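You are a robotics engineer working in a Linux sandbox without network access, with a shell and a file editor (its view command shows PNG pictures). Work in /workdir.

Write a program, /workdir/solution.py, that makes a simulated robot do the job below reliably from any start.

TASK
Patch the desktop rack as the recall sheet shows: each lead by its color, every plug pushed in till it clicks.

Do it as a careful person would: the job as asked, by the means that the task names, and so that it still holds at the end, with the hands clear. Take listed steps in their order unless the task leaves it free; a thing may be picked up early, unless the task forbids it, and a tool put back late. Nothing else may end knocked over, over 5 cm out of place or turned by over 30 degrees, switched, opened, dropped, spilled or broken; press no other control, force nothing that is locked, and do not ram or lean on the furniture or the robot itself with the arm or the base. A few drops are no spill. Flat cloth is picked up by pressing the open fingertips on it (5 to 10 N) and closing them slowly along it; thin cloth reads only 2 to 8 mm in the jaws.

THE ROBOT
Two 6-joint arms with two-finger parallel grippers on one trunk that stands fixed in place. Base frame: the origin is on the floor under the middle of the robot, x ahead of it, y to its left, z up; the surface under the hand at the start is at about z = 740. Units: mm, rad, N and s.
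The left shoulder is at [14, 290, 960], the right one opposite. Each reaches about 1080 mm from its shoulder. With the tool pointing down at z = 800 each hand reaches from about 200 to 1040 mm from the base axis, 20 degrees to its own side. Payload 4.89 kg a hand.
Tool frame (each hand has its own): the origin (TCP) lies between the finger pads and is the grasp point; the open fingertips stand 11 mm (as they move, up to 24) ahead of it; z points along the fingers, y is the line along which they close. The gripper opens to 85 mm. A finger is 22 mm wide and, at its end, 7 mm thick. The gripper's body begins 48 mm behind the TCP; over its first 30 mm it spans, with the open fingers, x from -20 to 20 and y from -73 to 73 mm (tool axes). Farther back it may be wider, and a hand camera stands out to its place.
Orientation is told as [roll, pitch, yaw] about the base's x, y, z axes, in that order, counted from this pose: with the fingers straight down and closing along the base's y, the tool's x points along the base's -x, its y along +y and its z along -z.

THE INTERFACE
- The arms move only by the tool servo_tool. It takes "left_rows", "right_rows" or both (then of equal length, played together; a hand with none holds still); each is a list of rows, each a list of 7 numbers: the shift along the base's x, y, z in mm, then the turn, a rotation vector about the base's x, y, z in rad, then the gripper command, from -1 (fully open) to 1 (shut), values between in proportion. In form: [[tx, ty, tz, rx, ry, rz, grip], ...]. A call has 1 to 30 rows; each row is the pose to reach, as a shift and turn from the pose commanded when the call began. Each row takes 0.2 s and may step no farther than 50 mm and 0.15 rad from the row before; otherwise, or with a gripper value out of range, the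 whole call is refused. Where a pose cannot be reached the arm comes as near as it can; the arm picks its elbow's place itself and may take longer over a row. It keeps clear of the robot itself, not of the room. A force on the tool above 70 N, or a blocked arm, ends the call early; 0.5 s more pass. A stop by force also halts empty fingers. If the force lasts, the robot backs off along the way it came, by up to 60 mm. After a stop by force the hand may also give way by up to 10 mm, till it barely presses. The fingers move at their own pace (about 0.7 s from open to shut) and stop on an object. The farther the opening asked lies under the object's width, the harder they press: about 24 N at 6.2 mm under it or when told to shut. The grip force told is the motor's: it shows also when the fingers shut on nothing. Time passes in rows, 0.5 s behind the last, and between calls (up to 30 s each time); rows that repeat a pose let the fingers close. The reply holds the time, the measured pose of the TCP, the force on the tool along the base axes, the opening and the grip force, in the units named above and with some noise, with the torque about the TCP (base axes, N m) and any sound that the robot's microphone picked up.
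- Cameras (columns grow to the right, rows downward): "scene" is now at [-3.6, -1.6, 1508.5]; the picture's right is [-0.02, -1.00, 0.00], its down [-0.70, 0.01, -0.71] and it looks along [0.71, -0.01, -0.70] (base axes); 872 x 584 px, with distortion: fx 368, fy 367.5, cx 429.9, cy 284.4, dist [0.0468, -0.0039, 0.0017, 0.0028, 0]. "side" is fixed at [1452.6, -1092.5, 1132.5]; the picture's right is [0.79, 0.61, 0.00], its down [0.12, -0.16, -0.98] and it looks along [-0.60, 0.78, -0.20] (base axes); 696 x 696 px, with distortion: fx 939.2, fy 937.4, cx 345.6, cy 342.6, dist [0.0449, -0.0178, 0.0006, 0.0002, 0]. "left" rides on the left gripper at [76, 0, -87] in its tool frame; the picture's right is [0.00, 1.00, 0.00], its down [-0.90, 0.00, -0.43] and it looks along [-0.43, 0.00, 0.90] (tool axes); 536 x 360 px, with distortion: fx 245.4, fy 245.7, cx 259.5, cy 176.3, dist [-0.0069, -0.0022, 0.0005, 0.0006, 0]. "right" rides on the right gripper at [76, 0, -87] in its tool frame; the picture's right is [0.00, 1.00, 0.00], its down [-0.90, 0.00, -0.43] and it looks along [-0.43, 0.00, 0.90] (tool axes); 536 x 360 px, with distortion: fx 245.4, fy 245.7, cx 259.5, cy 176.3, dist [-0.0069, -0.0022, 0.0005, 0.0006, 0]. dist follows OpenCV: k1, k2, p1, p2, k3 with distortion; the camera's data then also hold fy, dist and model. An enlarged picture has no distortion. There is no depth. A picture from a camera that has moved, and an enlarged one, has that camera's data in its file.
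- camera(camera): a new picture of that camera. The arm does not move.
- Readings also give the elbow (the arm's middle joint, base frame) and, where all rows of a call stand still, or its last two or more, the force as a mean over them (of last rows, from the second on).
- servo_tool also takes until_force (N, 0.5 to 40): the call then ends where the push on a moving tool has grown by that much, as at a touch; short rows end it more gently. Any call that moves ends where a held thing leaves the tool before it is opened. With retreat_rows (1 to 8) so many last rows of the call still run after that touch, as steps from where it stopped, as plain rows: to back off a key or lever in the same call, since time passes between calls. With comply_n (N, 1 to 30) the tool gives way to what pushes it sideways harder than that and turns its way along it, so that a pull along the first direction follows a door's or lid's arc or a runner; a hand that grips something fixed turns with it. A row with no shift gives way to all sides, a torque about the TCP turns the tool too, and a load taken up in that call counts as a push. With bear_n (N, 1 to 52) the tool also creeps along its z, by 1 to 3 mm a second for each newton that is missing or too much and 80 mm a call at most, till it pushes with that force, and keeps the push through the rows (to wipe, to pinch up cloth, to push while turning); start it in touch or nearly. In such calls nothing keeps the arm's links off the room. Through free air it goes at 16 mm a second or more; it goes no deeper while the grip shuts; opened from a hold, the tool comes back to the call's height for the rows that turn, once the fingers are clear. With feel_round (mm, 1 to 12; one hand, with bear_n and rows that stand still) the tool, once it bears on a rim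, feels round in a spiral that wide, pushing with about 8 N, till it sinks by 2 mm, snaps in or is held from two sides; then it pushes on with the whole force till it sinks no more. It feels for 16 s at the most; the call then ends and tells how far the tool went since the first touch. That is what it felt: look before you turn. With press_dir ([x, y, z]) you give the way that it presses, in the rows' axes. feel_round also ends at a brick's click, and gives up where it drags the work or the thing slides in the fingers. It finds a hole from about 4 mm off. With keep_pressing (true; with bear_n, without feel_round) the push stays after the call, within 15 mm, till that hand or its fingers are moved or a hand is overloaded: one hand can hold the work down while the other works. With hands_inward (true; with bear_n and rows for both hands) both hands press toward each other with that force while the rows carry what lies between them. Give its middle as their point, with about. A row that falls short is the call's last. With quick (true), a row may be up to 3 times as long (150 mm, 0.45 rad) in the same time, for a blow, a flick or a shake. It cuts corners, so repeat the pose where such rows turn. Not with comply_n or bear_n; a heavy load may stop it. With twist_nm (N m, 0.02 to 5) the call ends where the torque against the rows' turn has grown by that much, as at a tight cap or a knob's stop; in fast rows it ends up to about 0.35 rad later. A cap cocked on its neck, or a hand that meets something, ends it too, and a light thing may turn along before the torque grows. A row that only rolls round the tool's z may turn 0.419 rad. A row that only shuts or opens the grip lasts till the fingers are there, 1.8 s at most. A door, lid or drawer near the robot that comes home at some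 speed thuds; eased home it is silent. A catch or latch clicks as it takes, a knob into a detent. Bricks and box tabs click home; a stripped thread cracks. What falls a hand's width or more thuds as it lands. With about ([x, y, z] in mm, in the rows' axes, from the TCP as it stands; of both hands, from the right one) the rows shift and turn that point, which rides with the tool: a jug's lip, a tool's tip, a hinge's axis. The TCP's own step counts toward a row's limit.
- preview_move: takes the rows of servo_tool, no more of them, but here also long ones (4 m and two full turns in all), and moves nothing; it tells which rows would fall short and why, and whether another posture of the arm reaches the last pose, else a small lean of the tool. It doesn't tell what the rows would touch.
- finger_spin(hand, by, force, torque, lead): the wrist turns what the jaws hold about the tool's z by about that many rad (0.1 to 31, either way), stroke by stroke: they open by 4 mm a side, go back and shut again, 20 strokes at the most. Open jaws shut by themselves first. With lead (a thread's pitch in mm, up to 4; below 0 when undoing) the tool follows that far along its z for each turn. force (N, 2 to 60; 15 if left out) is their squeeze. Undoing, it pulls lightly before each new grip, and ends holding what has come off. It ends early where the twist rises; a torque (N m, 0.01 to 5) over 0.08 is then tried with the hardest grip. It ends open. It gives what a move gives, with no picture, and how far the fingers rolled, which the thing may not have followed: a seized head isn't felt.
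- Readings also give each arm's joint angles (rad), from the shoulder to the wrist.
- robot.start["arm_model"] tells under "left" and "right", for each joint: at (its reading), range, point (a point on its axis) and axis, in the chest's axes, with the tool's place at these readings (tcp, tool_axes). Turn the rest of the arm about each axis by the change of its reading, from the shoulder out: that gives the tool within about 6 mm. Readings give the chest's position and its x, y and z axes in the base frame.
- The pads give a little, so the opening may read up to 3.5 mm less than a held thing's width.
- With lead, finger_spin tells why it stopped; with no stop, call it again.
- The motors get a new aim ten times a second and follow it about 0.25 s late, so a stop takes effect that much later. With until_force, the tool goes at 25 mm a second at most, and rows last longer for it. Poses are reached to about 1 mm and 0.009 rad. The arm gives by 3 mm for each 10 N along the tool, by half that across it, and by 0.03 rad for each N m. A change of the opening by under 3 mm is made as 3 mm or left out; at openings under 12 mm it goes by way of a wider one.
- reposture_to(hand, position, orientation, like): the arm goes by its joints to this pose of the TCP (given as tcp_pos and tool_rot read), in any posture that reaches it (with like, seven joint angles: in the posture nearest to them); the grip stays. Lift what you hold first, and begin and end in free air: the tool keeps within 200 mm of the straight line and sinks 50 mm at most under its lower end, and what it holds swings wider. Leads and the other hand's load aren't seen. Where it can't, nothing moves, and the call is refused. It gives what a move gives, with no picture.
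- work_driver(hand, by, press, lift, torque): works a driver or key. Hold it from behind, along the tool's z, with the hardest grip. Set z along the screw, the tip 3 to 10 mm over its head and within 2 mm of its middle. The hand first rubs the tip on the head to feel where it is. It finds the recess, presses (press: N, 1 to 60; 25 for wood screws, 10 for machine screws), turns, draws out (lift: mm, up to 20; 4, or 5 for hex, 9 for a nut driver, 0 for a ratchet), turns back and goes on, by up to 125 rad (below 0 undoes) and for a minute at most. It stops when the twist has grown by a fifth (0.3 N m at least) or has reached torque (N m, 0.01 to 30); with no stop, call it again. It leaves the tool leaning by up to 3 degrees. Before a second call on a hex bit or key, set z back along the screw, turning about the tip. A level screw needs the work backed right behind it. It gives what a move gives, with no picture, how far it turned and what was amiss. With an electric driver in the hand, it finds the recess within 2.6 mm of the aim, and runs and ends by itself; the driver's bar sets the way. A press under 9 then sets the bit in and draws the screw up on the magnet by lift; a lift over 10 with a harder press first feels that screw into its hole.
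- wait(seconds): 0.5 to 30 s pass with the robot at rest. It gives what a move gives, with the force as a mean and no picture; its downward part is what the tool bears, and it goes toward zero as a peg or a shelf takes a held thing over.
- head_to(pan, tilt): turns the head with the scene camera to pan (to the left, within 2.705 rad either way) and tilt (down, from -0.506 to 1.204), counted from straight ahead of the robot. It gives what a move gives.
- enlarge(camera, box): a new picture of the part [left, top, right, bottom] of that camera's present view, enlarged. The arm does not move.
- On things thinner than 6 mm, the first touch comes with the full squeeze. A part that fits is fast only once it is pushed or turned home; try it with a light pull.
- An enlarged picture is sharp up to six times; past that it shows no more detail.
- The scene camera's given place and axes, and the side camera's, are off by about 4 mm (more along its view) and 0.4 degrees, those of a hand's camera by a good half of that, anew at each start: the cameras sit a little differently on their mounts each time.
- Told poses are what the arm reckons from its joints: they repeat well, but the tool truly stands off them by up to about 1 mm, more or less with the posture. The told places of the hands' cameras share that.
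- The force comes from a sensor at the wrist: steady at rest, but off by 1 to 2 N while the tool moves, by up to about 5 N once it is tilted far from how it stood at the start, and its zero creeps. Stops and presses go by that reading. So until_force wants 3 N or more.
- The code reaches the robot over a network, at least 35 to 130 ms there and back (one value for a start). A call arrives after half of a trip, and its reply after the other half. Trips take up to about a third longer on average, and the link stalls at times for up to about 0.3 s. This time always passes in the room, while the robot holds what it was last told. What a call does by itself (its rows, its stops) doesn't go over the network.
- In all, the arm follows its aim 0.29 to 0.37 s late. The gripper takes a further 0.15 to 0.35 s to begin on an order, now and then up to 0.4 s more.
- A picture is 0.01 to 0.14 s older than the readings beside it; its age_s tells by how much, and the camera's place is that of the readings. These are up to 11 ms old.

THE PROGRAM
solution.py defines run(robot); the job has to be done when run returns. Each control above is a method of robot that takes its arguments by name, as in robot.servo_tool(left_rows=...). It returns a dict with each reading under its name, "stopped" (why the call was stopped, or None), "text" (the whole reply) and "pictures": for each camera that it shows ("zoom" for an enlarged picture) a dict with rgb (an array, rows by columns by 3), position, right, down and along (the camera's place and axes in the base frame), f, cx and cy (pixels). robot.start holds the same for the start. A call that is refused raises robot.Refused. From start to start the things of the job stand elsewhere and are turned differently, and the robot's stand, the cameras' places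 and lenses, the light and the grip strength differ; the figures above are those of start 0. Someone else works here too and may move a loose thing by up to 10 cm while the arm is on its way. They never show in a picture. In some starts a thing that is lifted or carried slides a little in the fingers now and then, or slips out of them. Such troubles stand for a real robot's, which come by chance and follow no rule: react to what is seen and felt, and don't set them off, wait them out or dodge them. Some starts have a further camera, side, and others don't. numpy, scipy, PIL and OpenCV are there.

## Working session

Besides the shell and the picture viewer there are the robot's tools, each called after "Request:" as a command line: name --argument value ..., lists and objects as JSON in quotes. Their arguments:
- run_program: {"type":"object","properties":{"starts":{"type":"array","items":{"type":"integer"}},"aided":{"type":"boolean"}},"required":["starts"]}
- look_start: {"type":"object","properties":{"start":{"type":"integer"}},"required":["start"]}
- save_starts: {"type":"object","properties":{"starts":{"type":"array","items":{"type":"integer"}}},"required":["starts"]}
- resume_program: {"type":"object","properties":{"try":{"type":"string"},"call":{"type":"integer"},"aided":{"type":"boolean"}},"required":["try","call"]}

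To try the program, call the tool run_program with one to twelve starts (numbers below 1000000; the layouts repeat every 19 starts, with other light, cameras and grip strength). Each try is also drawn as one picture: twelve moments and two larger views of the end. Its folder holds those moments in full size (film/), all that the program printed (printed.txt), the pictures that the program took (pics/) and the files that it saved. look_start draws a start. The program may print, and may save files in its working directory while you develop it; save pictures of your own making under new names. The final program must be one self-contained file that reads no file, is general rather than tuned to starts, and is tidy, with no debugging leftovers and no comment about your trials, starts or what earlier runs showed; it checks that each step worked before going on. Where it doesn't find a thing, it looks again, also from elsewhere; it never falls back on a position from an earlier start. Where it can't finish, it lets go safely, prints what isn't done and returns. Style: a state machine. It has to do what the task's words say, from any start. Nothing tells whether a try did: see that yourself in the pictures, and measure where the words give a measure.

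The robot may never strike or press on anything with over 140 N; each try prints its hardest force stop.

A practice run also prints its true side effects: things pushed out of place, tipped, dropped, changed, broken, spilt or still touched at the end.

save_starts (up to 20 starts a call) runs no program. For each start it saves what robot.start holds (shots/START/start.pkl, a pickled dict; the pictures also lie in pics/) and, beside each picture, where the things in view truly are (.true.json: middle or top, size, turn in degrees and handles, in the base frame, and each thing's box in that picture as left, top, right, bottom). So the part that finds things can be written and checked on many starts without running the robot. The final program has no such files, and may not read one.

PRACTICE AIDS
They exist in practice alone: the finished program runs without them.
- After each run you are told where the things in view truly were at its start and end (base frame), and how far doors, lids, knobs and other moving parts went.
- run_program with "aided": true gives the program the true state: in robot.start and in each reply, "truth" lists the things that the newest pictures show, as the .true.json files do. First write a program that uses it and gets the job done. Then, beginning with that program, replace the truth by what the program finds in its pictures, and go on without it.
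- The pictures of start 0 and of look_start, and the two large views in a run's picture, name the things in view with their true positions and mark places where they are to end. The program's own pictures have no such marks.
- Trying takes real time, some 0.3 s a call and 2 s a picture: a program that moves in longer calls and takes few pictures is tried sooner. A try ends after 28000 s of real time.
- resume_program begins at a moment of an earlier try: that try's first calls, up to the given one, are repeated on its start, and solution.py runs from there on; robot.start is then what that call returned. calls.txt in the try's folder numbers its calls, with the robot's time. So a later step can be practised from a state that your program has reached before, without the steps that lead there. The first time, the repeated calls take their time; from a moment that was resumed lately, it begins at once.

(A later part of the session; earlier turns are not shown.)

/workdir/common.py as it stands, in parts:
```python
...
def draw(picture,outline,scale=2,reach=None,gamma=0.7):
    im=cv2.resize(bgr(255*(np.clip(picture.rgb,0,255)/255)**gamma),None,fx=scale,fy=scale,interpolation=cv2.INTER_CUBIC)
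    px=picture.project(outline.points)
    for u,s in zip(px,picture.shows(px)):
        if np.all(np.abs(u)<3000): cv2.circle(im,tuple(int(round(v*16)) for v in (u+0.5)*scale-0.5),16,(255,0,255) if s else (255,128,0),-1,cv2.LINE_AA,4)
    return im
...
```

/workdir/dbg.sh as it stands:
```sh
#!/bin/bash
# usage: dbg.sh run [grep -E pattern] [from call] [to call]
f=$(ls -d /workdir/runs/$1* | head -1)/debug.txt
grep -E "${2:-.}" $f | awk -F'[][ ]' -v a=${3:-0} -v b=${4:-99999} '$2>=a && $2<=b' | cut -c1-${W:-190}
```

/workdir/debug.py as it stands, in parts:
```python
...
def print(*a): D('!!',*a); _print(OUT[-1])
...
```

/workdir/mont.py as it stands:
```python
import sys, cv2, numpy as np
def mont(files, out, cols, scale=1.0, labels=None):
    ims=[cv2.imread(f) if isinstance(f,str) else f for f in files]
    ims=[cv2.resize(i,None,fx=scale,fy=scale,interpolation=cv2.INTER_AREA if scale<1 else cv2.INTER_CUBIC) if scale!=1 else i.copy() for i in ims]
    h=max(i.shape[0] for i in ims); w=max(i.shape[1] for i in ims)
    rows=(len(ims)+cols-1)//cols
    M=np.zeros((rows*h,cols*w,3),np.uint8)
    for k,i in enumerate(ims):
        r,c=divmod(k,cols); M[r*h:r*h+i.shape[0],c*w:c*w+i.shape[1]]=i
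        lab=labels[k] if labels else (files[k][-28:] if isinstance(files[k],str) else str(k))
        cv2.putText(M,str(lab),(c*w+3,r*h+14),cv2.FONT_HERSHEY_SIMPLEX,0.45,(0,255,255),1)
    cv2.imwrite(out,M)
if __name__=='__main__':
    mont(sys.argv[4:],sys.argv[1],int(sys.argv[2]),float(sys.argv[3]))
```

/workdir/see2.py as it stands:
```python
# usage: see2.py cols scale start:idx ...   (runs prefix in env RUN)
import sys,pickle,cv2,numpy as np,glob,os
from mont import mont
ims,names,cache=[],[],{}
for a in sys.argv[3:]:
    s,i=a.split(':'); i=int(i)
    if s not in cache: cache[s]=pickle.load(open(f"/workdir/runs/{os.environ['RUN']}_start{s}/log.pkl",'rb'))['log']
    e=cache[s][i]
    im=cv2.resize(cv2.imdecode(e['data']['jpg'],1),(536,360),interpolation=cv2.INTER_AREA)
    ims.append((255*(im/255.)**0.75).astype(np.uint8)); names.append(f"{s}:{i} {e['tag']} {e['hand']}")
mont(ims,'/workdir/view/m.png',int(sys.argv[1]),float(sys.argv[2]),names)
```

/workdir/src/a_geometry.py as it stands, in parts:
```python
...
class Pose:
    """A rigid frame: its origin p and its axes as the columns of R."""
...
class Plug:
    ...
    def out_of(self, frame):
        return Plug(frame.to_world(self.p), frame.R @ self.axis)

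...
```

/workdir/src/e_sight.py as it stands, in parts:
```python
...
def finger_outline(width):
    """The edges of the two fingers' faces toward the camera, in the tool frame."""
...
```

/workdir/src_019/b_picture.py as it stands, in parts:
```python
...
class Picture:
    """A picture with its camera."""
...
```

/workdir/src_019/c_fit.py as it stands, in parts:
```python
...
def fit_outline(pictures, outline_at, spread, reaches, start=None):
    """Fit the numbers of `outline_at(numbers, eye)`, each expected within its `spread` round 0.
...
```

Request:
run_program --starts '[61,62,64,65,67,69,72,73,74,75]' --aided true

```text
start 61: the program ran to its end; ended at 1117 s after 464 calls; force stops 0; side effects: none; picture: runs/020_start61/film.png
truly, at the start (base frame, mm): red lead middle [980.0, -143.0, 748.0]; red plug middle [855.0, -163.0, 751.0], turned 90.0 degrees; red plug middle [855.0, -123.0, 751.0], turned 90.0 degrees; yellow lead middle [981.0, -219.0, 748.0]; yellow plug middle [856.0, -239.0, 751.0], turned 90.0 degrees; yellow plug middle [855.0, -199.0, 751.0], turned 90.0 degrees; green lead middle [981.0, -295.0, 748.0]; green plug middle [856.0, -315.0, 751.0], turned 90.0 degrees; green plug middle [856.0, -275.0, 751.0], turned 90.0 degrees; white lead middle [974.0, 375.0, 748.0]; white plug middle [849.0, 355.0, 751.0], turned 90.0 degrees; white plug middle [849.0, 395.0, 751.0], turned 90.0 degrees; blue lead middle [974.0, 475.0, 748.0]; blue plug middle [849.0, 455.0, 751.0], turned 90.0 degrees; blue plug middle [849.0, 495.0, 751.0], turned 90.0 degrees; recall sheet middle [675.0, 100.0, 873.0], turned 90.0 degrees
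truly, at the end (base frame, mm): red lead middle [1011.0, -9.0, 762.0]; red plug middle [901.0, 47.0, 784.0], turned 89.0 degrees; red plug middle [901.0, -57.0, 784.0], turned 90.0 degrees; yellow lead middle [1023.0, 2.0, 761.0]; yellow plug middle [934.0, 91.0, 747.0], turned 53.0 degrees; yellow plug middle [901.0, -22.0, 784.0], turned 90.0 degrees; green lead middle [980.0, -294.0, 748.0]; green plug middle [855.0, -314.0, 751.0], turned 90.0 degrees; green plug middle [855.0, -274.0, 751.0], turned 90.0 degrees; white lead middle [1009.0, 283.0, 760.0]; white plug middle [901.0, 223.0, 784.0], turned 90.0 degrees; white plug middle [877.0, 359.0, 751.0], turned 67.0 degrees; blue lead middle [974.0, 475.0, 748.0]; blue plug middle [849.0, 455.0, 751.0], turned 90.0 degrees; blue plug middle [849.0, 495.0, 751.0], turned 90.0 degrees; teal t-shirt middle [710.0, 690.0, 767.0], its own corners (two of the hem, then the upper outer ends) [[687.0, 741.0, 748.0], [716.0, 686.0, 747.0], [648.0, 658.0, 746.0], [825.0, 734.0, 746.0]], the middle of its top edge [745.0, 645.0, 747.0], 22% lying open
[66 t153 p13] !! HAND_OVER: injected in the hand-over
[121 t269 p21] !! AIM: the plug in the hand is not made out
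[124 t273 p23] !! AIM: the plug in the hand is not made out
[169 t369 p28] !! AIM: the plug has slipped out of the jaws
[217 t481 p37] !! AIM: the plug in the hand is not made out
[220 t485 p39] !! AIM: the plug in the hand is not made out
[223 t489 p41] !! AIM: the plug in the hand is not made out
[252 t571 p47] !! AIM: the plug in the hand is not made out
[255 t576 p49] !! AIM: the plug in the hand is not made out
[258 t580 p51] !! AIM: the plug in the hand is not made out
[289 t662 p57] !! AIM: the plug in the hand is not made out
[292 t667 p59] !! AIM: the plug in the hand is not made out
[295 t671 p61] !! AIM: the plug in the hand is not made out
[323 t753 p67] !! AIM: the plug in the hand is not made out
[326 t758 p69] !! AIM: the plug in the hand is not made out
[329 t764 p71] !! AIM: the plug in the hand is not made out
[358 t847 p77] !! AIM: the plug in the hand is not made out
[361 t852 p79] !! AIM: the plug in the hand is not made out
[364 t857 p81] !! AIM: the plug in the hand is not made out
[447 t1065 p93] !! PICK: there is no clear way for the left arm
[455 t1090 p96] !! PICK: there is no clear way for the left arm
[463 t1113 p99] !! PICK: there is no clear way for the left arm
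[463 t1113 p99] !! Not done: white in jack 6, yellow in jack 5, blue in jack 10, blue in jack 7, green in jack 3, green in jack 8
calls 464 pics 100 real s 1300

start 62: the program ran to its end; ended at 1131 s after 476 calls; force stops 0; side effects: none; picture: runs/020_start62/film.png
truly, at the start (base frame, mm): red lead middle [813.0, -203.0, 748.0]; red plug middle [689.0, -225.0, 751.0], turned 91.0 degrees; red plug middle [688.0, -185.0, 751.0], turned 91.0 degrees; yellow lead middle [815.0, -280.0, 748.0]; yellow plug middle [690.0, -301.0, 751.0], turned 91.0 degrees; yellow plug middle [689.0, -261.0, 751.0], turned 91.0 degrees; green lead middle [816.0, -356.0, 748.0]; green plug middle [691.0, -377.0, 751.0], turned 91.0 degrees; green plug middle [691.0, -337.0, 751.0], turned 91.0 degrees; white lead middle [824.0, 325.0, 748.0]; white plug middle [699.0, 305.0, 751.0], turned 90.0 degrees; white plug middle [699.0, 345.0, 751.0], turned 90.0 degrees; blue lead middle [824.0, 425.0, 748.0]; blue plug middle [699.0, 405.0, 751.0], turned 90.0 degrees; blue plug middle [699.0, 445.0, 751.0], turned 90.0 degrees; recall sheet middle [525.0, 50.0, 873.0], turned 90.0 degrees
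truly, at the end (base frame, mm): red lead middle [860.0, -69.0, 765.0]; red plug middle [757.0, -1.0, 784.0], turned 87.0 degrees; red plug middle [752.0, -106.0, 784.0], turned 88.0 degrees; yellow lead middle [866.0, -26.0, 767.0]; yellow plug middle [758.0, 34.0, 784.0], turned 87.0 degrees; yellow plug middle [753.0, -71.0, 784.0], turned 88.0 degrees; green lead middle [858.0, 48.0, 778.0]; green plug middle [762.0, 139.0, 784.0], turned 88.0 degrees; green plug middle [755.0, -36.0, 784.0], turned 88.0 degrees; white lead middle [870.0, 128.0, 766.0]; white plug middle [764.0, 174.0, 784.0], turned 87.0 degrees; white plug middle [759.0, 69.0, 784.0], turned 88.0 degrees; blue lead middle [871.0, 159.0, 765.0]; blue plug middle [765.0, 209.0, 784.0], turned 87.0 degrees; blue plug middle [761.0, 104.0, 784.0], turned 88.0 degrees; teal t-shirt middle [560.0, 640.0, 767.0], its own corners (two of the hem, then the upper outer ends) [[537.0, 691.0, 748.0], [566.0, 636.0, 747.0], [498.0, 608.0, 746.0], [675.0, 684.0, 746.0]], the middle of its top edge [595.0, 595.0, 747.0], 22% lying open
[42 t96 p10] !! ADVANCE: injected in the mouth
[205 t472 p30] !! PICK: the plug has slipped out of the jaws
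[400 t955 p55] !! STEADY: injected
[407 t969 p57] !! STEADY: injected
[414 t982 p59] !! STEADY: injected
[475 t1127 p78] !! All plugs have clicked in as the sheet shows.
calls 476 pics 79 real s 1319

start 64: the program ran to its end; ended at 1190 s after 512 calls; force stops 0; side effects: none; picture: runs/020_start64/film.png
truly, at the start (base frame, mm): red lead middle [870.0, -308.0, 748.0]; red plug middle [745.0, -326.0, 751.0], turned 89.0 degrees; red plug middle [746.0, -286.0, 751.0], turned 89.0 degrees; yellow lead middle [869.0, -385.0, 748.0]; yellow plug middle [744.0, -402.0, 751.0], turned 89.0 degrees; yellow plug middle [744.0, -362.0, 751.0], turned 89.0 degrees; green lead middle [867.0, -461.0, 748.0]; green plug middle [742.0, -478.0, 751.0], turned 89.0 degrees; green plug middle [743.0, -438.0, 751.0], turned 89.0 degrees; white lead middle [874.0, 225.0, 748.0]; white plug middle [749.0, 205.0, 751.0], turned 90.0 degrees; white plug middle [749.0, 245.0, 751.0], turned 90.0 degrees; blue lead middle [874.0, 325.0, 748.0]; blue plug middle [749.0, 305.0, 751.0], turned 90.0 degrees; blue plug middle [749.0, 345.0, 751.0], turned 90.0 degrees; recall sheet middle [575.0, -50.0, 873.0], turned 90.0 degrees
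truly, at the end (base frame, mm): red lead middle [925.0, -162.0, 763.0]; red plug middle [820.0, -99.0, 784.0], turned 89.0 degrees; red plug middle [818.0, -204.0, 784.0], turned 90.0 degrees; yellow lead middle [927.0, -128.0, 767.0]; yellow plug middle [820.0, -64.0, 784.0], turned 89.0 degrees; yellow plug middle [819.0, -169.0, 784.0], turned 90.0 degrees; green lead middle [918.0, -48.0, 777.0]; green plug middle [821.0, 41.0, 784.0], turned 89.0 degrees; green plug middle [819.0, -134.0, 784.0], turned 90.0 degrees; white lead middle [928.0, 31.0, 764.0]; white plug middle [822.0, 76.0, 784.0], turned 89.0 degrees; white plug middle [820.0, -29.0, 784.0], turned 90.0 degrees; blue lead middle [929.0, 66.0, 765.0]; blue plug middle [822.0, 110.0, 784.0], turned 89.0 degrees; blue plug middle [821.0, 6.0, 784.0], turned 90.0 degrees; teal t-shirt middle [610.0, 540.0, 767.0], its own corners (two of the hem, then the upper outer ends) [[587.0, 591.0, 748.0], [616.0, 536.0, 747.0], [548.0, 508.0, 746.0], [725.0, 584.0, 746.0]], the middle of its top edge [645.0, 495.0, 747.0], 22% lying open
[108 t241 p17] !! PICK: the plug has slipped out of the jaws
[198 t460 p30] !! STEADY: injected
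[205 t476 p32] !! STEADY: injected
[212 t492 p34] !! STEADY: injected
[328 t786 p49] !! AIM: the plug has slipped out of the jaws
[437 t1039 p65] !! ADVANCE: injected in the mouth
[511 t1186 p85] !! All plugs have clicked in as the sheet shows.
calls 512 pics 86 real s 1337

start 65: the program ran to its end; ended at 1515 s after 695 calls; force stops 0; side effects: none; picture: runs/020_start65/film.png
truly, at the start (base frame, mm): red lead middle [977.0, -259.0, 748.0]; red plug middle [852.0, -276.0, 751.0], turned 89.0 degrees; red plug middle [853.0, -236.0, 751.0], turned 89.0 degrees; yellow lead middle [975.0, -335.0, 748.0]; yellow plug middle [850.0, -352.0, 751.0], turned 89.0 degrees; yellow plug middle [851.0, -312.0, 751.0], turned 89.0 degrees; green lead middle [973.0, -411.0, 748.0]; green plug middle [848.0, -428.0, 751.0], turned 89.0 degrees; green plug middle [849.0, -388.0, 751.0], turned 89.0 degrees; white lead middle [974.0, 275.0, 748.0]; white plug middle [849.0, 255.0, 751.0], turned 90.0 degrees; white plug middle [849.0, 295.0, 751.0], turned 90.0 degrees; blue lead middle [974.0, 375.0, 748.0]; blue plug middle [849.0, 355.0, 751.0], turned 90.0 degrees; blue plug middle [849.0, 395.0, 751.0], turned 90.0 degrees; recall sheet middle [675.0, 0.0, 873.0], turned 90.0 degrees
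truly, at the end (base frame, mm): red lead middle [1003.0, -111.0, 761.0]; red plug middle [895.0, -55.0, 784.0], turned 88.0 degrees; red plug middle [893.0, -159.0, 784.0], turned 89.0 degrees; yellow lead middle [1000.0, -85.0, 765.0]; yellow plug middle [896.0, -20.0, 784.0], turned 88.0 degrees; yellow plug middle [894.0, -125.0, 784.0], turned 88.0 degrees; green lead middle [1028.0, -85.0, 765.0]; green plug middle [922.0, -123.0, 753.0], turned 100.0 degrees; green plug middle [895.0, -89.0, 784.0], turned 89.0 degrees; white lead middle [1020.0, 62.0, 768.0]; white plug middle [898.0, 16.0, 784.0], turned 89.0 degrees; white plug middle [899.0, 120.0, 784.0], turned 89.0 degrees; blue lead middle [1009.0, 99.0, 767.0]; blue plug middle [899.0, 155.0, 784.0], turned 89.0 degrees; blue plug middle [897.0, 51.0, 784.0], turned 89.0 degrees; teal t-shirt middle [710.0, 590.0, 767.0], its own corners (two of the hem, then the upper outer ends) [[687.0, 641.0, 748.0], [716.0, 586.0, 747.0], [648.0, 558.0, 746.0], [825.0, 634.0, 746.0]], the middle of its top edge [745.0, 545.0, 747.0], 22% lying open
[72 t144 p12] !! PICK: the plug has slipped out of the jaws
[147 t311 p23] !! PICK: the jaws did not close on the plug
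[167 t354 p26] !! PICK: the jaws did not close on the plug
[255 t571 p37] !! INSERT: the pin has not found jack 6
[301 t684 p43] !! ADVANCE: injected in the mouth
[381 t862 p53] !! STEADY: injected
[388 t877 p55] !! STEADY: injected
[395 t893 p57] !! STEADY: injected
[532 t1206 p72] !! HAND_OVER: the plug has slipped out of the jaws
[556 t1250 p76] !! PICK: the jaws did not close on the plug
[578 t1296 p79] !! PICK: the jaws did not close on the plug
[605 t1345 p90] !! FIND_PLUG: no loose green plug is to be seen where a hand can take it
[617 t1370 p95] !! PICK: the green plug is not where it was seen
[643 t1422 p106] !! FIND_PLUG: no loose green plug is to be seen where a hand can take it
[673 t1484 p118] !! PICK: the green plug is not where it was seen
[694 t1510 p132] !! Not done: green in jack 8
calls 695 pics 133 real s 1550

start 67: the program ran to its end; ended at 1504 s after 628 calls; force stops 0; side effects: none; picture: runs/020_start67/film.png
truly, at the start (base frame, mm): red lead middle [972.0, -199.0, 748.0]; red plug middle [848.0, -224.0, 751.0], turned 92.0 degrees; red plug middle [847.0, -184.0, 751.0], turned 92.0 degrees; yellow lead middle [975.0, -275.0, 748.0]; yellow plug middle [851.0, -300.0, 751.0], turned 92.0 degrees; yellow plug middle [849.0, -260.0, 751.0], turned 92.0 degrees; green lead middle [978.0, -351.0, 748.0]; green plug middle [854.0, -376.0, 751.0], turned 92.0 degrees; green plug middle [852.0, -336.0, 751.0], turned 92.0 degrees; white lead middle [972.0, 323.0, 748.0]; white plug middle [847.0, 304.0, 751.0], turned 90.0 degrees; white plug middle [847.0, 344.0, 751.0], turned 90.0 degrees; blue lead middle [973.0, 424.0, 748.0]; blue plug middle [848.0, 404.0, 751.0], turned 90.0 degrees; blue plug middle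 [848.0, 444.0, 751.0], turned 90.0 degrees; lead tray middle [933.0, 374.0, 745.0], turned 90.0 degrees
truly, at the end (base frame, mm): red lead middle [1011.0, -59.0, 764.0]; red plug middle [901.0, -3.0, 784.0], turned 89.0 degrees; red plug middle [901.0, -107.0, 784.0], turned 90.0 degrees; yellow lead middle [1025.0, -39.0, 761.0]; yellow plug middle [976.0, 85.0, 746.0], turned 31.0 degrees; yellow plug middle [901.0, -72.0, 784.0], turned 90.0 degrees; green lead middle [1001.0, 52.0, 781.0]; green plug middle [901.0, 138.0, 784.0], turned -90.0 degrees; green plug middle [901.0, -37.0, 784.0], turned 90.0 degrees; white lead middle [1006.0, 131.0, 762.0]; white plug middle [901.0, 172.0, 784.0], turned 90.0 degrees; white plug middle [901.0, 68.0, 784.0], turned 90.0 degrees; blue lead middle [1013.0, 156.0, 770.0]; blue plug middle [901.0, 207.0, 784.0], turned 90.0 degrees; blue plug middle [901.0, 103.0, 784.0], turned 90.0 degrees; teal t-shirt middle [710.0, 640.0, 767.0], its own corners (two of the hem, then the upper outer ends) [[687.0, 691.0, 748.0], [716.0, 636.0, 747.0], [648.0, 608.0, 746.0], [825.0, 684.0, 746.0]], the middle of its top edge [745.0, 595.0, 747.0], 22% lying open
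[110 t231 p16] !! AIM: the plug has slipped out of the jaws
[173 t376 p26] !! ADVANCE: injected in the mouth
[249 t554 p35] !! HAND_OVER: injected in the hand-over
[305 t712 p46] !! PICK: the yellow plug is not where it was seen
[352 t835 p58] !! PICK: the jaws did not close on the plug
[364 t880 p62] !! PICK: the yellow plug is not where it was seen
[393 t967 p73] !! PICK: there is no clear way for the left arm
[434 t1072 p85] !! PICK: the jaws did not close on the plug
[489 t1197 p92] !! PICK: the plug has slipped out of the jaws
[627 t1500 p118] !! Not done: yellow in jack 5
calls 628 pics 119 real s 1487

start 69: the program ran to its end; ended at 1256 s after 562 calls; force stops 0; side effects: none; picture: runs/020_start69/film.png
truly, at the start (base frame, mm): red lead middle [974.0, -299.0, 748.0]; red plug middle [849.0, -319.0, 751.0], turned 90.0 degrees; red plug middle [849.0, -279.0, 751.0], turned 90.0 degrees; yellow lead middle [974.0, -375.0, 748.0]; yellow plug middle [849.0, -395.0, 751.0], turned 90.0 degrees; yellow plug middle [849.0, -355.0, 751.0], turned 90.0 degrees; green lead middle [974.0, -451.0, 748.0]; green plug middle [849.0, -471.0, 751.0], turned 90.0 degrees; green plug middle [849.0, -431.0, 751.0], turned 90.0 degrees; white lead middle [974.0, 223.0, 748.0]; white plug middle [849.0, 203.0, 751.0], turned 90.0 degrees; white plug middle [849.0, 243.0, 751.0], turned 90.0 degrees; blue lead middle [973.0, 323.0, 748.0]; blue plug middle [848.0, 303.0, 751.0], turned 90.0 degrees; blue plug middle [848.0, 343.0, 751.0], turned 90.0 degrees; recall sheet middle [675.0, -50.0, 873.0], turned 90.0 degrees
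truly, at the end (base frame, mm): red lead middle [1010.0, -161.0, 764.0]; red plug middle [901.0, -103.0, 784.0], turned 90.0 degrees; red plug middle [901.0, -207.0, 784.0], turned 90.0 degrees; yellow lead middle [1012.0, -119.0, 766.0]; yellow plug middle [901.0, -68.0, 784.0], turned 89.0 degrees; yellow plug middle [901.0, -172.0, 784.0], turned 90.0 degrees; green lead middle [1002.0, -48.0, 780.0]; green plug middle [901.0, 37.0, 784.0], turned -87.0 degrees; green plug middle [901.0, -137.0, 784.0], turned 91.0 degrees; white lead middle [1011.0, 23.0, 762.0]; white plug middle [901.0, 72.0, 784.0], turned 90.0 degrees; white plug middle [901.0, -32.0, 784.0], turned 91.0 degrees; blue lead middle [1012.0, 53.0, 766.0]; blue plug middle [901.0, 107.0, 784.0], turned 90.0 degrees; blue plug middle [901.0, 3.0, 784.0], turned 91.0 degrees; teal t-shirt middle [710.0, 540.0, 767.0], its own corners (two of the hem, then the upper outer ends) [[687.0, 591.0, 748.0], [716.0, 536.0, 747.0], [648.0, 508.0, 746.0], [825.0, 584.0, 746.0]], the middle of its top edge [745.0, 495.0, 747.0], 22% lying open
[33 t82 p10] !! STEADY: injected
[40 t99 p12] !! STEADY: injected
[47 t115 p14] !! STEADY: injected
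[119 t272 p23] !! ADVANCE: injected in the mouth
[194 t451 p32] !! HAND_OVER: injected in the hand-over
[421 t961 p57] !! AIM: the plug has slipped out of the jaws
[482 t1090 p66] !! PICK: the plug has slipped out of the jaws
[561 t1251 p86] !! All plugs have clicked in as the sheet shows.
calls 562 pics 87 real s 1378

start 72: the program ran to its end; ended at 1274 s after 577 calls; force stops 0; side effects: none; picture: runs/020_start72/film.png
truly, at the start (base frame, mm): red lead middle [924.0, -249.0, 748.0]; red plug middle [799.0, -269.0, 751.0], turned 90.0 degrees; red plug middle [799.0, -229.0, 751.0], turned 90.0 degrees; yellow lead middle [924.0, -325.0, 748.0]; yellow plug middle [799.0, -345.0, 751.0], turned 90.0 degrees; yellow plug middle [799.0, -305.0, 751.0], turned 90.0 degrees; green lead middle [924.0, -401.0, 748.0]; green plug middle [799.0, -421.0, 751.0], turned 90.0 degrees; green plug middle [799.0, -381.0, 751.0], turned 90.0 degrees; white lead middle [924.0, 275.0, 748.0]; white plug middle [799.0, 255.0, 751.0], turned 90.0 degrees; white plug middle [799.0, 295.0, 751.0], turned 90.0 degrees; blue lead middle [924.0, 375.0, 748.0]; blue plug middle [799.0, 355.0, 751.0], turned 90.0 degrees; blue plug middle [799.0, 395.0, 751.0], turned 90.0 degrees; lead tray middle [885.0, -325.0, 745.0], turned 90.0 degrees
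truly, at the end (base frame, mm): red lead middle [960.0, -112.0, 764.0]; red plug middle [851.0, -53.0, 784.0], turned 90.0 degrees; red plug middle [851.0, -157.0, 784.0], turned 91.0 degrees; yellow lead middle [962.0, -71.0, 766.0]; yellow plug middle [851.0, -18.0, 784.0], turned 90.0 degrees; yellow plug middle [851.0, -122.0, 784.0], turned 90.0 degrees; green lead middle [953.0, 2.0, 779.0]; green plug middle [851.0, 87.0, 784.0], turned 87.0 degrees; green plug middle [851.0, -87.0, 784.0], turned 90.0 degrees; white lead middle [961.0, 75.0, 764.0]; white plug middle [851.0, 122.0, 784.0], turned 89.0 degrees; white plug middle [851.0, 18.0, 784.0], turned 91.0 degrees; blue lead middle [961.0, 108.0, 765.0]; blue plug middle [851.0, 157.0, 784.0], turned 90.0 degrees; blue plug middle [851.0, 53.0, 784.0], turned 90.0 degrees; teal t-shirt middle [660.0, 590.0, 767.0], its own corners (two of the hem, then the upper outer ends) [[637.0, 641.0, 748.0], [666.0, 586.0, 747.0], [598.0, 558.0, 746.0], [775.0, 634.0, 746.0]], the middle of its top edge [695.0, 545.0, 747.0], 22% lying open
[71 t143 p12] !! PICK: the plug has slipped out of the jaws
[132 t278 p22] !! STEADY: injected
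[139 t292 p24] !! STEADY: injected
[146 t307 p26] !! STEADY: injected
[174 t372 p29] !! PICK: the jaws did not close on the plug
[206 t457 p34] !! INSERT: the plug has slipped out of the jaws
[335 t749 p51] !! ADVANCE: injected in the mouth
[470 t1053 p67] !! AIM: the plug has slipped out of the jaws
[576 t1270 p91] !! All plugs have clicked in as the sheet shows.
calls 577 pics 92 real s 1404

start 73: the program ran to its end; ended at 1579 s after 620 calls; force stops 0; side effects: none; picture: runs/020_start73/film.png
truly, at the start (base frame, mm): red lead middle [863.0, -210.0, 748.0]; red plug middle [738.0, -229.0, 751.0], turned 90.0 degrees; red plug middle [738.0, -189.0, 751.0], turned 90.0 degrees; yellow lead middle [862.0, -286.0, 748.0]; yellow plug middle [737.0, -305.0, 751.0], turned 90.0 degrees; yellow plug middle [737.0, -265.0, 751.0], turned 90.0 degrees; green lead middle [862.0, -362.0, 748.0]; green plug middle [737.0, -381.0, 751.0], turned 90.0 degrees; green plug middle [737.0, -341.0, 751.0], turned 90.0 degrees; white lead middle [874.0, 325.0, 748.0]; white plug middle [749.0, 305.0, 751.0], turned 90.0 degrees; white plug middle [749.0, 345.0, 751.0], turned 90.0 degrees; blue lead middle [874.0, 425.0, 748.0]; blue plug middle [749.0, 405.0, 751.0], turned 90.0 degrees; blue plug middle [749.0, 445.0, 751.0], turned 90.0 degrees; recall sheet middle [575.0, 50.0, 873.0], turned 90.0 degrees
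truly, at the end (base frame, mm): red lead middle [908.0, -64.0, 764.0]; red plug middle [801.0, -3.0, 784.0], turned 90.0 degrees; red plug middle [801.0, -107.0, 784.0], turned 91.0 degrees; yellow lead middle [911.0, -24.0, 767.0]; yellow plug middle [801.0, 32.0, 784.0], turned 89.0 degrees; yellow plug middle [801.0, -72.0, 784.0], turned 90.0 degrees; green lead middle [907.0, -104.0, 759.0]; green plug middle [787.0, -213.0, 752.0], turned 134.0 degrees; green plug middle [801.0, -37.0, 784.0], turned 90.0 degrees; white lead middle [911.0, 125.0, 766.0]; white plug middle [801.0, 172.0, 784.0], turned 90.0 degrees; white plug middle [801.0, 68.0, 784.0], turned 90.0 degrees; blue lead middle [911.0, 159.0, 766.0]; blue plug middle [801.0, 207.0, 784.0], turned 90.0 degrees; blue plug middle [801.0, 103.0, 784.0], turned 90.0 degrees; teal t-shirt middle [610.0, 640.0, 767.0], its own corners (two of the hem, then the upper outer ends) [[587.0, 691.0, 748.0], [616.0, 636.0, 747.0], [548.0, 608.0, 746.0], [725.0, 684.0, 746.0]], the middle of its top edge [645.0, 595.0, 747.0], 22% lying open
[131 t310 p22] !! ADVANCE: injected in the mouth
[171 t392 p26] !! AIM: the plug has slipped out of the jaws
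[265 t594 p37] !! PICK: the plug has slipped out of the jaws
[378 t882 p54] !! STEADY: injected
[385 t895 p56] !! STEADY: injected
[392 t908 p58] !! STEADY: injected
[619 t1576 p104] !! Not done: green in jack 8
calls 620 pics 105 real s 1759

start 74: the program ran to its end; ended at 1200 s after 537 calls; force stops 0; side effects: none; picture: runs/020_start74/film.png
truly, at the start (base frame, mm): red lead middle [972.0, -209.0, 748.0]; red plug middle [847.0, -223.0, 751.0], turned 87.0 degrees; red plug middle [849.0, -183.0, 751.0], turned 87.0 degrees; yellow lead middle [969.0, -285.0, 748.0]; yellow plug middle [843.0, -299.0, 751.0], turned 87.0 degrees; yellow plug middle [845.0, -259.0, 751.0], turned 87.0 degrees; green lead middle [965.0, -361.0, 748.0]; green plug middle [839.0, -375.0, 751.0], turned 87.0 degrees; green plug middle [841.0, -335.0, 751.0], turned 87.0 degrees; white lead middle [974.0, 325.0, 748.0]; white plug middle [849.0, 305.0, 751.0], turned 90.0 degrees; white plug middle [849.0, 345.0, 751.0], turned 90.0 degrees; blue lead middle [974.0, 425.0, 748.0]; blue plug middle [849.0, 405.0, 751.0], turned 90.0 degrees; blue plug middle [849.0, 445.0, 751.0], turned 90.0 degrees; recall sheet middle [675.0, 50.0, 873.0], turned 90.0 degrees
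truly, at the end (base frame, mm): red lead middle [1011.0, -57.0, 763.0]; red plug middle [901.0, -2.0, 784.0], turned 90.0 degrees; red plug middle [901.0, -107.0, 784.0], turned 90.0 degrees; yellow lead middle [1012.0, -20.0, 766.0]; yellow plug middle [901.0, 33.0, 784.0], turned 89.0 degrees; yellow plug middle [901.0, -72.0, 784.0], turned 90.0 degrees; green lead middle [999.0, 52.0, 781.0]; green plug middle [901.0, 138.0, 784.0], turned -89.0 degrees; green plug middle [901.0, -37.0, 784.0], turned 91.0 degrees; white lead middle [1010.0, 124.0, 765.0]; white plug middle [901.0, 173.0, 784.0], turned 90.0 degrees; white plug middle [901.0, 68.0, 784.0], turned 91.0 degrees; blue lead middle [1011.0, 159.0, 765.0]; blue plug middle [900.0, 208.0, 784.0], turned 90.0 degrees; blue plug middle [901.0, 103.0, 784.0], turned 91.0 degrees; teal t-shirt middle [710.0, 640.0, 767.0], its own corners (two of the hem, then the upper outer ends) [[687.0, 691.0, 748.0], [716.0, 636.0, 747.0], [648.0, 608.0, 746.0], [825.0, 684.0, 746.0]], the middle of its top edge [745.0, 595.0, 747.0], 22% lying open
[35 t71 p8] !! AIM: the plug has slipped out of the jaws
[103 t219 p18] !! ADVANCE: injected in the mouth
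[142 t300 p22] !! PICK: the plug has slipped out of the jaws
[321 t701 p44] !! STEADY: injected
[328 t718 p46] !! STEADY: injected
[335 t733 p48] !! STEADY: injected
[536 t1196 p83] !! All plugs have clicked in as the sheet shows.
calls 537 pics 84 real s 1334

start 75: the program ran to its end; ended at 1232 s after 537 calls; force stops 0; side effects: none; picture: runs/020_start75/film.png
truly, at the start (base frame, mm): red lead middle [974.0, -149.0, 748.0]; red plug middle [849.0, -169.0, 751.0], turned 90.0 degrees; red plug middle [849.0, -129.0, 751.0], turned 90.0 degrees; yellow lead middle [974.0, -225.0, 748.0]; yellow plug middle [849.0, -245.0, 751.0], turned 90.0 degrees; yellow plug middle [849.0, -205.0, 751.0], turned 90.0 degrees; green lead middle [974.0, -301.0, 748.0]; green plug middle [849.0, -321.0, 751.0], turned 90.0 degrees; green plug middle [849.0, -281.0, 751.0], turned 90.0 degrees; white lead middle [974.0, 375.0, 748.0]; white plug middle [849.0, 355.0, 751.0], turned 90.0 degrees; white plug middle [849.0, 395.0, 751.0], turned 90.0 degrees; blue lead middle [974.0, 475.0, 748.0]; blue plug middle [849.0, 455.0, 751.0], turned 90.0 degrees; blue plug middle [849.0, 495.0, 751.0], turned 90.0 degrees; recall sheet middle [675.0, 100.0, 873.0], turned 90.0 degrees
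truly, at the end (base frame, mm): red lead middle [1011.0, -8.0, 762.0]; red plug middle [901.0, 48.0, 784.0], turned 89.0 degrees; red plug middle [902.0, -57.0, 784.0], turned 90.0 degrees; yellow lead middle [1012.0, 31.0, 765.0]; yellow plug middle [901.0, 83.0, 784.0], turned 89.0 degrees; yellow plug middle [901.0, -22.0, 784.0], turned 90.0 degrees; green lead middle [1000.0, 102.0, 780.0]; green plug middle [901.0, 188.0, 784.0], turned -90.0 degrees; green plug middle [901.0, 13.0, 784.0], turned 90.0 degrees; white lead middle [1011.0, 175.0, 764.0]; white plug middle [901.0, 222.0, 784.0], turned 90.0 degrees; white plug middle [901.0, 118.0, 784.0], turned 91.0 degrees; blue lead middle [1011.0, 210.0, 765.0]; blue plug middle [901.0, 258.0, 784.0], turned 90.0 degrees; blue plug middle [901.0, 153.0, 784.0], turned 90.0 degrees; teal t-shirt middle [710.0, 690.0, 767.0], its own corners (two of the hem, then the upper outer ends) [[687.0, 741.0, 748.0], [716.0, 686.0, 747.0], [648.0, 658.0, 746.0], [825.0, 734.0, 746.0]], the middle of its top edge [745.0, 645.0, 747.0], 22% lying open
[72 t163 p13] !! HAND_OVER: injected in the hand-over
[129 t285 p20] !! ADVANCE: injected in the mouth
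[350 t810 p47] !! STEADY: injected
[357 t825 p49] !! STEADY: injected
[364 t841 p51] !! STEADY: injected
[469 t1090 p62] !! PICK: the plug has slipped out of the jaws
[536 t1228 p82] !! All plugs have clicked in as the sheet shows.
calls 537 pics 83 real s 1399
```

```bash
cd /workdir && ./dbg.sh 020_start61 ' held |calib|INJECT|closed|== LAY|put down|!!' 0 300 | cut -c1-170; RUN=020 python3 see2.py 3 1.0 61:10 61:20 61:21 61:23 61:25 61:37
```

```text
[10 t20 p3] calibrate left [-3.5 -0.4  0.3] 0.47
[14 t31 p5] calibrate right [ 2.4 -0.8 -2.3] 0.96
[27 t60 p8] closed 12.7 24.7
[32 t71 p10] held <d 24.3 y 0.34 depth 2.9 tilt 9.3 yaw 0.4> was <d 25.2 y 0.00 depth 3.7 tilt 9.0 yaw -0.0> 0.86
[58 t129 p12] closed 6.0 23.1
[66 t153 p13] !! INJECT hand-over
[66 t153 p13] !! HAND_OVER: injected in the hand-over
[77 t175 p14] closed 12.7 24.8
[83 t184 p16] held <d 30.8 y 3.36 depth 4.7 tilt 3.6 yaw 2.0> was <d 31.0 y 0.00 depth 6.0 tilt 4.9 yaw -0.0> 0.95
[93 t214 p16]   reply: the left tool went since the first touch: [-18.4, -3.3, -2.9] stopped in row 4 (left hand): it sank and bears again, or is held from two sides; the
[104 t234 p17] calibrate left [-3.7  0.1  3.6] 0.54
[116 t255 p19] closed 12.3 24.8
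[121 t269 p21] held <d 12.7 y 2.46 depth 2.0 tilt 18.8 yaw -0.6> was <d 24.7 y 0.00 depth 4.0 tilt 5.0 yaw -0.0> 0.39
[121 t269 p21] !! AIM: the plug in the hand is not made out
[124 t273 p23] held <d 24.1 y 2.85 depth 3.7 tilt 15.5 yaw 2.0> was <d 24.7 y 0.00 depth 4.0 tilt 5.0 yaw -0.0> 0.51
[124 t273 p23] !! AIM: the plug in the hand is not made out
[127 t277 p25] held <d 25.9 y 2.90 depth 3.0 tilt 6.9 yaw 1.6> was <d 24.7 y 0.00 depth 4.0 tilt 5.0 yaw -0.0> 0.57
[134 t303 p25]   reply: the left tool went since the first touch: [-11.4, -1.9, 1.7] stopped in row 4 (left hand): it sank and bears again, or is held from two sides; the
[150 t334 p26] calibrate left [-1.2 -1.7  0.7] 0.51
[162 t355 p28] closed 12.7 24.9
[164 t359 p28] !! INJECT carry 3
[169 t369 p28] !! AIM: the plug has slipped out of the jaws
[175 t383 p30] calibrate left [-1.  -2.3 -2.3] 0.54
[188 t421 p32] closed 6.4 23.8
[189 t423 p32] == LAY_DOWN white 5
[189 t423 p32] put down <[865.5 360.9 751.7] yaw -18.8 pitch 0.0>
[197 t440 p33] calibrate left [-3.6 -0.3  3. ] 0.57
[212 t464 p35] closed 12.3 24.4
[217 t481 p37] held <d 9.7 y 2.20 depth 3.0 tilt -5.3 yaw -0.1> was <d 25.5 y 0.00 depth 3.5 tilt 5.3 yaw -0.0> 0.47
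[217 t481 p37] !! AIM: the plug in the hand is not made out
[220 t485 p39] held <d 19.5 y -0.29 depth 3.9 tilt -10.3 yaw -0.5> was <d 25.5 y 0.00 depth 3.5 tilt 5.3 yaw -0.0> 0.4
[220 t485 p39] !! AIM: the plug in the hand is not made out
[223 t489 p41] held <d 27.6 y 2.50 depth 4.9 tilt 17.2 yaw 2.6> was <d 25.5 y 0.00 depth 3.5 tilt 5.3 yaw -0.0> 0.47
[223 t489 p41] !! AIM: the plug in the hand is not made out
[223 t489 p41] == LAY_DOWN white 5
[223 t489 p41] put down <[871.  365.4 750.5] yaw -18.6 pitch 0.0>
[234 t532 p43] calibrate left [-3.7  0.   2.6] 0.51
[247 t554 p45] closed 12.3 24.8
[252 t571 p47] held <d 11.4 y 1.23 depth 3.8 tilt 4.9 yaw -0.1> was <d 25.3 y -0.00 depth 3.8 tilt 4.6 yaw 0.0> 0.4
[252 t571 p47] !! AIM: the plug in the hand is not made out
[255 t576 p49] held <d 11.4 y 2.78 depth 4.8 tilt 2.8 yaw -1.6> was <d 25.3 y -0.00 depth 3.8 tilt 4.6 yaw 0.0> 0.49
[255 t576 p49] !! AIM: the plug in the hand is not made out
[258 t580 p51] held <d 13.4 y 2.89 depth 3.5 tilt 6.6 yaw -1.4> was <d 25.3 y -0.00 depth 3.8 tilt 4.6 yaw 0.0> 0.48
[258 t580 p51] !! AIM: the plug in the hand is not made out
[258 t580 p51] == LAY_DOWN white 5
[258 t580 p51] put down <[871.3 363.  748.8] yaw -18.6 pitch 0.0>
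[269 t622 p53] calibrate left [-3.5 -0.3  2.3] 0.53
[284 t646 p55] closed 12.7 25.0
[289 t662 p57] held <d 25.2 y 2.27 depth 3.0 tilt 7.8 yaw 2.9> was <d 25.5 y 0.00 depth 3.5 tilt 5.2 yaw -0.0> 0.54
[289 t662 p57] !! AIM: the plug in the hand is not made out
[292 t667 p59] held <d 20.0 y 2.90 depth 2.0 tilt 19.1 yaw 2.3> was <d 25.5 y 0.00 depth 3.5 tilt 5.2 yaw -0.0> 0.53
[292 t667 p59] !! AIM: the plug in the hand is not made out
[295 t671 p61] held <d 28.9 y 2.79 depth 5.6 tilt 16.9 yaw 2.2> was <d 25.5 y 0.00 depth 3.5 tilt 5.2 yaw -0.0> 0.47
[295 t671 p61] !! AIM: the plug in the hand is not made out
[295 t671 p61] == LAY_DOWN white 5
[295 t671 p61] put down <[870.9 365.6 750.8] yaw -18.6 pitch 0.0>
```

View /workdir/view/m.png

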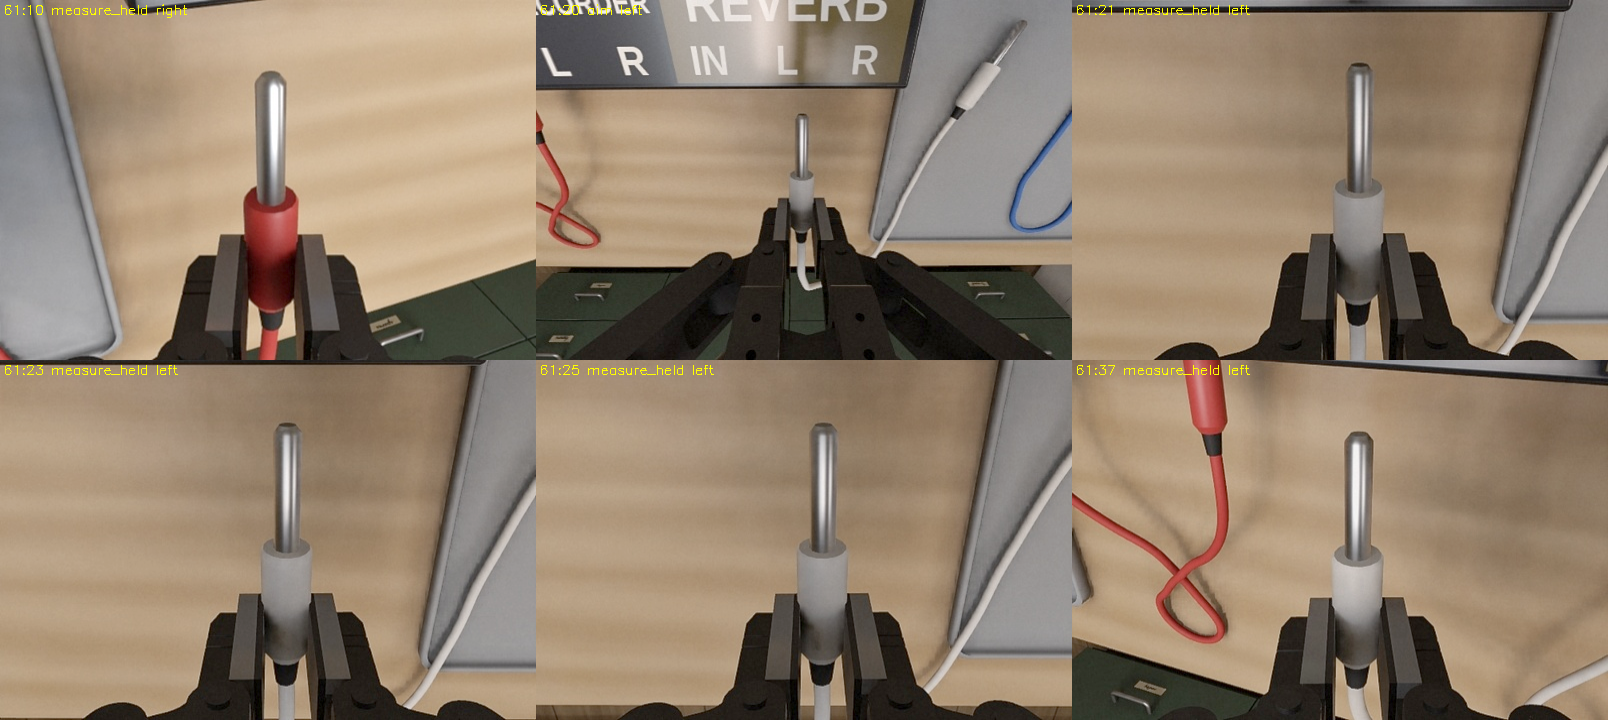

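```bash
cd /workdir && cat > t_cal2.py <<'EOF'
from common import *
import os
if not os.path.exists('view/calpics.pkl') or len(sys.argv)>1:
    out=[]
    for run in sorted(glob.glob('runs/01[789]*')+glob.glob('runs/02*')):
        L=pickle.load(open(run+'/log.pkl','rb'))['log']; cal=re.findall(r'calibrate (\w+) \[(.*)\] (\S+)',open(run+'/debug.txt').read())
        es=[e for e in L if e['tag']=='calibrate']
        for e,c in list(zip(es,cal))[:4]: out.append((run[5:],e,np.array(c[1].split(),float),float(c[2])))
    pickle.dump(out,open('view/calpics.pkl','wb'))
C=pickle.load(open('view/calpics.pkl','rb'))
for _,e,*_ in C: e['data']['rgb']=cv2.imdecode(e['data']['jpg'],1)[...,::-1]
E=np.array([c[2] for c in C if c[3]>0.6]); print(len(C),'sd',E.std(0),'max',np.abs(E).max(0),'shares',np.sort([c[3] for c in C])[:12])
ims=[]
for run,e,err,share in C:
    if share<0.8:
        tool=Pose(e['p'],e['R']); outline=finger_outline(85.0).out_of(tool); pic=Picture(e['data']); t0=time.time()
        fits=[fit_outline([pic], lambda error, eye: outline.out_of(Pose(-tool.R @ error, np.eye(3))),[3,3,3],(4,2,1,0.5,0.3),np.array(s,float)) for s in itertools.product((-4,0,4),repeat=3)]
        fits.sort(key=lambda f:-f[1]); print(run,e['hand'],err,share,[(f[0],round(f[1],2)) for f in fits[:4]],sum(f[1]>0.75 for f in fits),round(time.time()-t0,1))
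        ims.append(draw(pic,outline.out_of(Pose(-tool.R@fits[0][0],np.eye(3))),1))
mont(ims,'view/m.png',3,1.0)
EOF
python3 t_cal2.py
```

```text
75 sd [1.8 1.5 2.5] max [5.2 3.8 7. ] shares [0.5 0.5 0.5 0.5 0.8 0.8 0.8 0.8 0.8 0.8 0.8 0.9]
020_start61 left [-3.5 -0.4  0.3] 0.47 [(array([ 2.2, -4.9, -4.5]), np.float64(0.82)), (array([ 2.2, -4.9, -4.5]), np.float64(0.82)), (array([ 2.2, -4.9, -4.5]), np.float64(0.82)), (array([ 7. , -1.7, -9.3]), np.float64(0.52))] 3 0.8
020_start61 left [-3.7  0.1  3.6] 0.54 [(array([ 2.2, -4.3, -4.5]), np.float64(0.83)), (array([ 2.2, -4.3, -4.5]), np.float64(0.83)), (array([ 2.2, -4.3, -4.5]), np.float64(0.83)), (array([-0.8, -2. , -0.4]), np.float64(0.54))] 3 0.8
020_start61 left [-1.2 -1.7  0.7] 0.51 [(array([ 2.3, -4.4, -3.8]), np.float64(0.83)), (array([ 2.3, -4.4, -3.8]), np.float64(0.83)), (array([ 2.3, -4.4, -3.8]), np.float64(0.83)), (array([ 2.3, -4.4, -3.8]), np.float64(0.82))] 4 0.8
020_start72 left [ 2.6 -1.7 -4.3] 0.45 [(array([-1. , -4. , -0.6]), np.float64(0.97)), (array([-1. , -4. , -0.6]), np.float64(0.97)), (array([-1. , -4. , -0.6]), np.float64(0.97)), (array([-1. , -4. , -0.6]), np.float64(0.97))] 7 0.7
020_start73 left [ 1.1 -1.2  3.2] 0.79 [(array([ 1.1, -1.2,  3.2]), np.float64(0.79)), (array([ 1.1, -1.2,  3.2]), np.float64(0.79)), (array([ 1.1, -1.2,  3.2]), np.float64(0.79)), (array([ 1.1, -1.2,  3.2]), np.float64(0.79))] 10 0.7
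```

View /workdir/view/m.png

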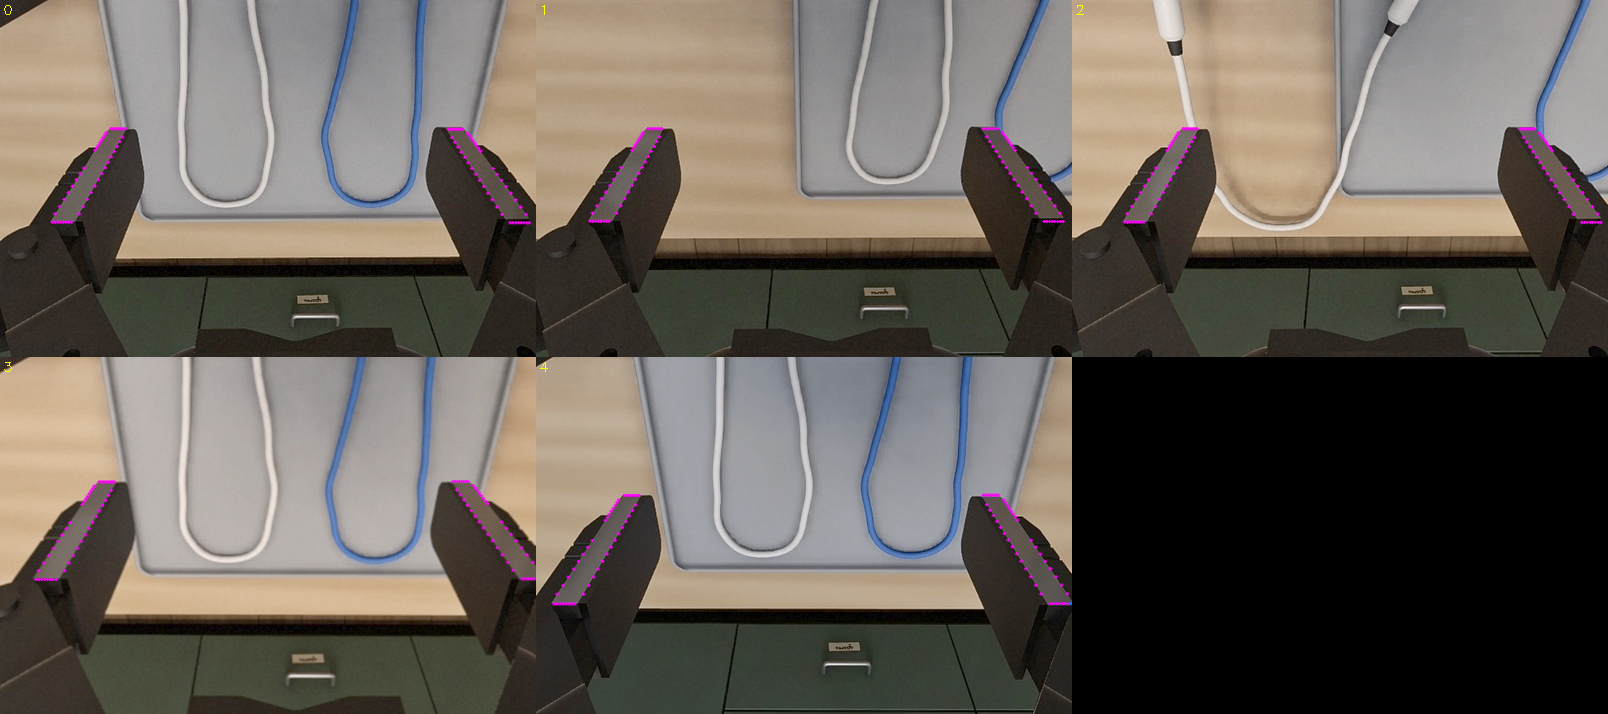

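```bash
cd /workdir && cat > t_cal3.py <<'EOF'
from common import *
from multiprocessing import Pool
C=pickle.load(open('view/calpics.pkl','rb'))
for _,e,*_ in C: e['data']['rgb']=cv2.imdecode(e['data']['jpg'],1)[...,::-1]
def one(k):
    run,e,err,share=C[k]
    if share<0.6: err=np.array([2.2,-4.5,-4.5]) if '61' in run else np.array([-1,-4,-.6])
    rng=np.random.default_rng(k); want=rng.uniform(-1,1,3)*[8,8,10]
    tool=Pose(e['p'],e['R']); outline=finger_outline(85.0).out_of(tool); pic=Picture(e['data'],tool.R@(err-want)); res=[]
    for grid in ((-4,0,4),(-6,-2,2,6),(-6,-3,0,3,6)):
        t0=time.time()
        fits=[fit_outline([pic], lambda error, eye: outline.out_of(Pose(-tool.R @ error, np.eye(3))),[3,3,3],(4,2,1,0.5,0.3),np.array(s,float)) for s in itertools.product(grid,repeat=3)]
        best=max(fits,key=lambda f:f[1]); wrong=max([f[1] for f in fits if np.abs(f[0]-want).max()>1.5],default=0)
        res.append((np.abs(best[0]-want).max(),best[1],sum(np.abs(f[0]-want).max()<1 for f in fits),wrong,time.time()-t0))
    return res
if __name__=='__main__':
    R=np.array(Pool(2).map(one,range(len(C))))
    np.set_printoptions(precision=2)
    for g in range(3):
        r=R[:,g]; print(g,'fail',(r[:,0]>1).sum(),'worst err',np.sort(r[:,0])[-4:],'least share',np.sort(r[:,1])[:4],'hits',np.sort(r[:,2])[:6],'wrong share',np.sort(r[:,3])[-4:],'t',r[:,4].mean())
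EOF
OMP_NUM_THREADS=1 python3 t_cal3.py
```

```text
0 fail 10 worst err [4.21 5.51 8.35 9.53] least share [0.41 0.48 0.48 0.53] hits [0. 0. 0. 0. 0. 0.] wrong share [0.64 0.65 0.7  0.7 ] t 0.7767292340596517
1 fail 0 worst err [0.17 0.21 0.42 0.73] least share [0.79 0.82 0.83 0.83] hits [2. 2. 2. 2. 2. 3.] wrong share [0.65 0.66 0.68 0.71] t 1.8691626803080241
2 fail 0 worst err [0.17 0.21 0.42 0.74] least share [0.79 0.82 0.82 0.83] hits [1. 3. 4. 4. 5. 5.] wrong share [0.67 0.67 0.68 0.71] t 3.6205960496266685
```

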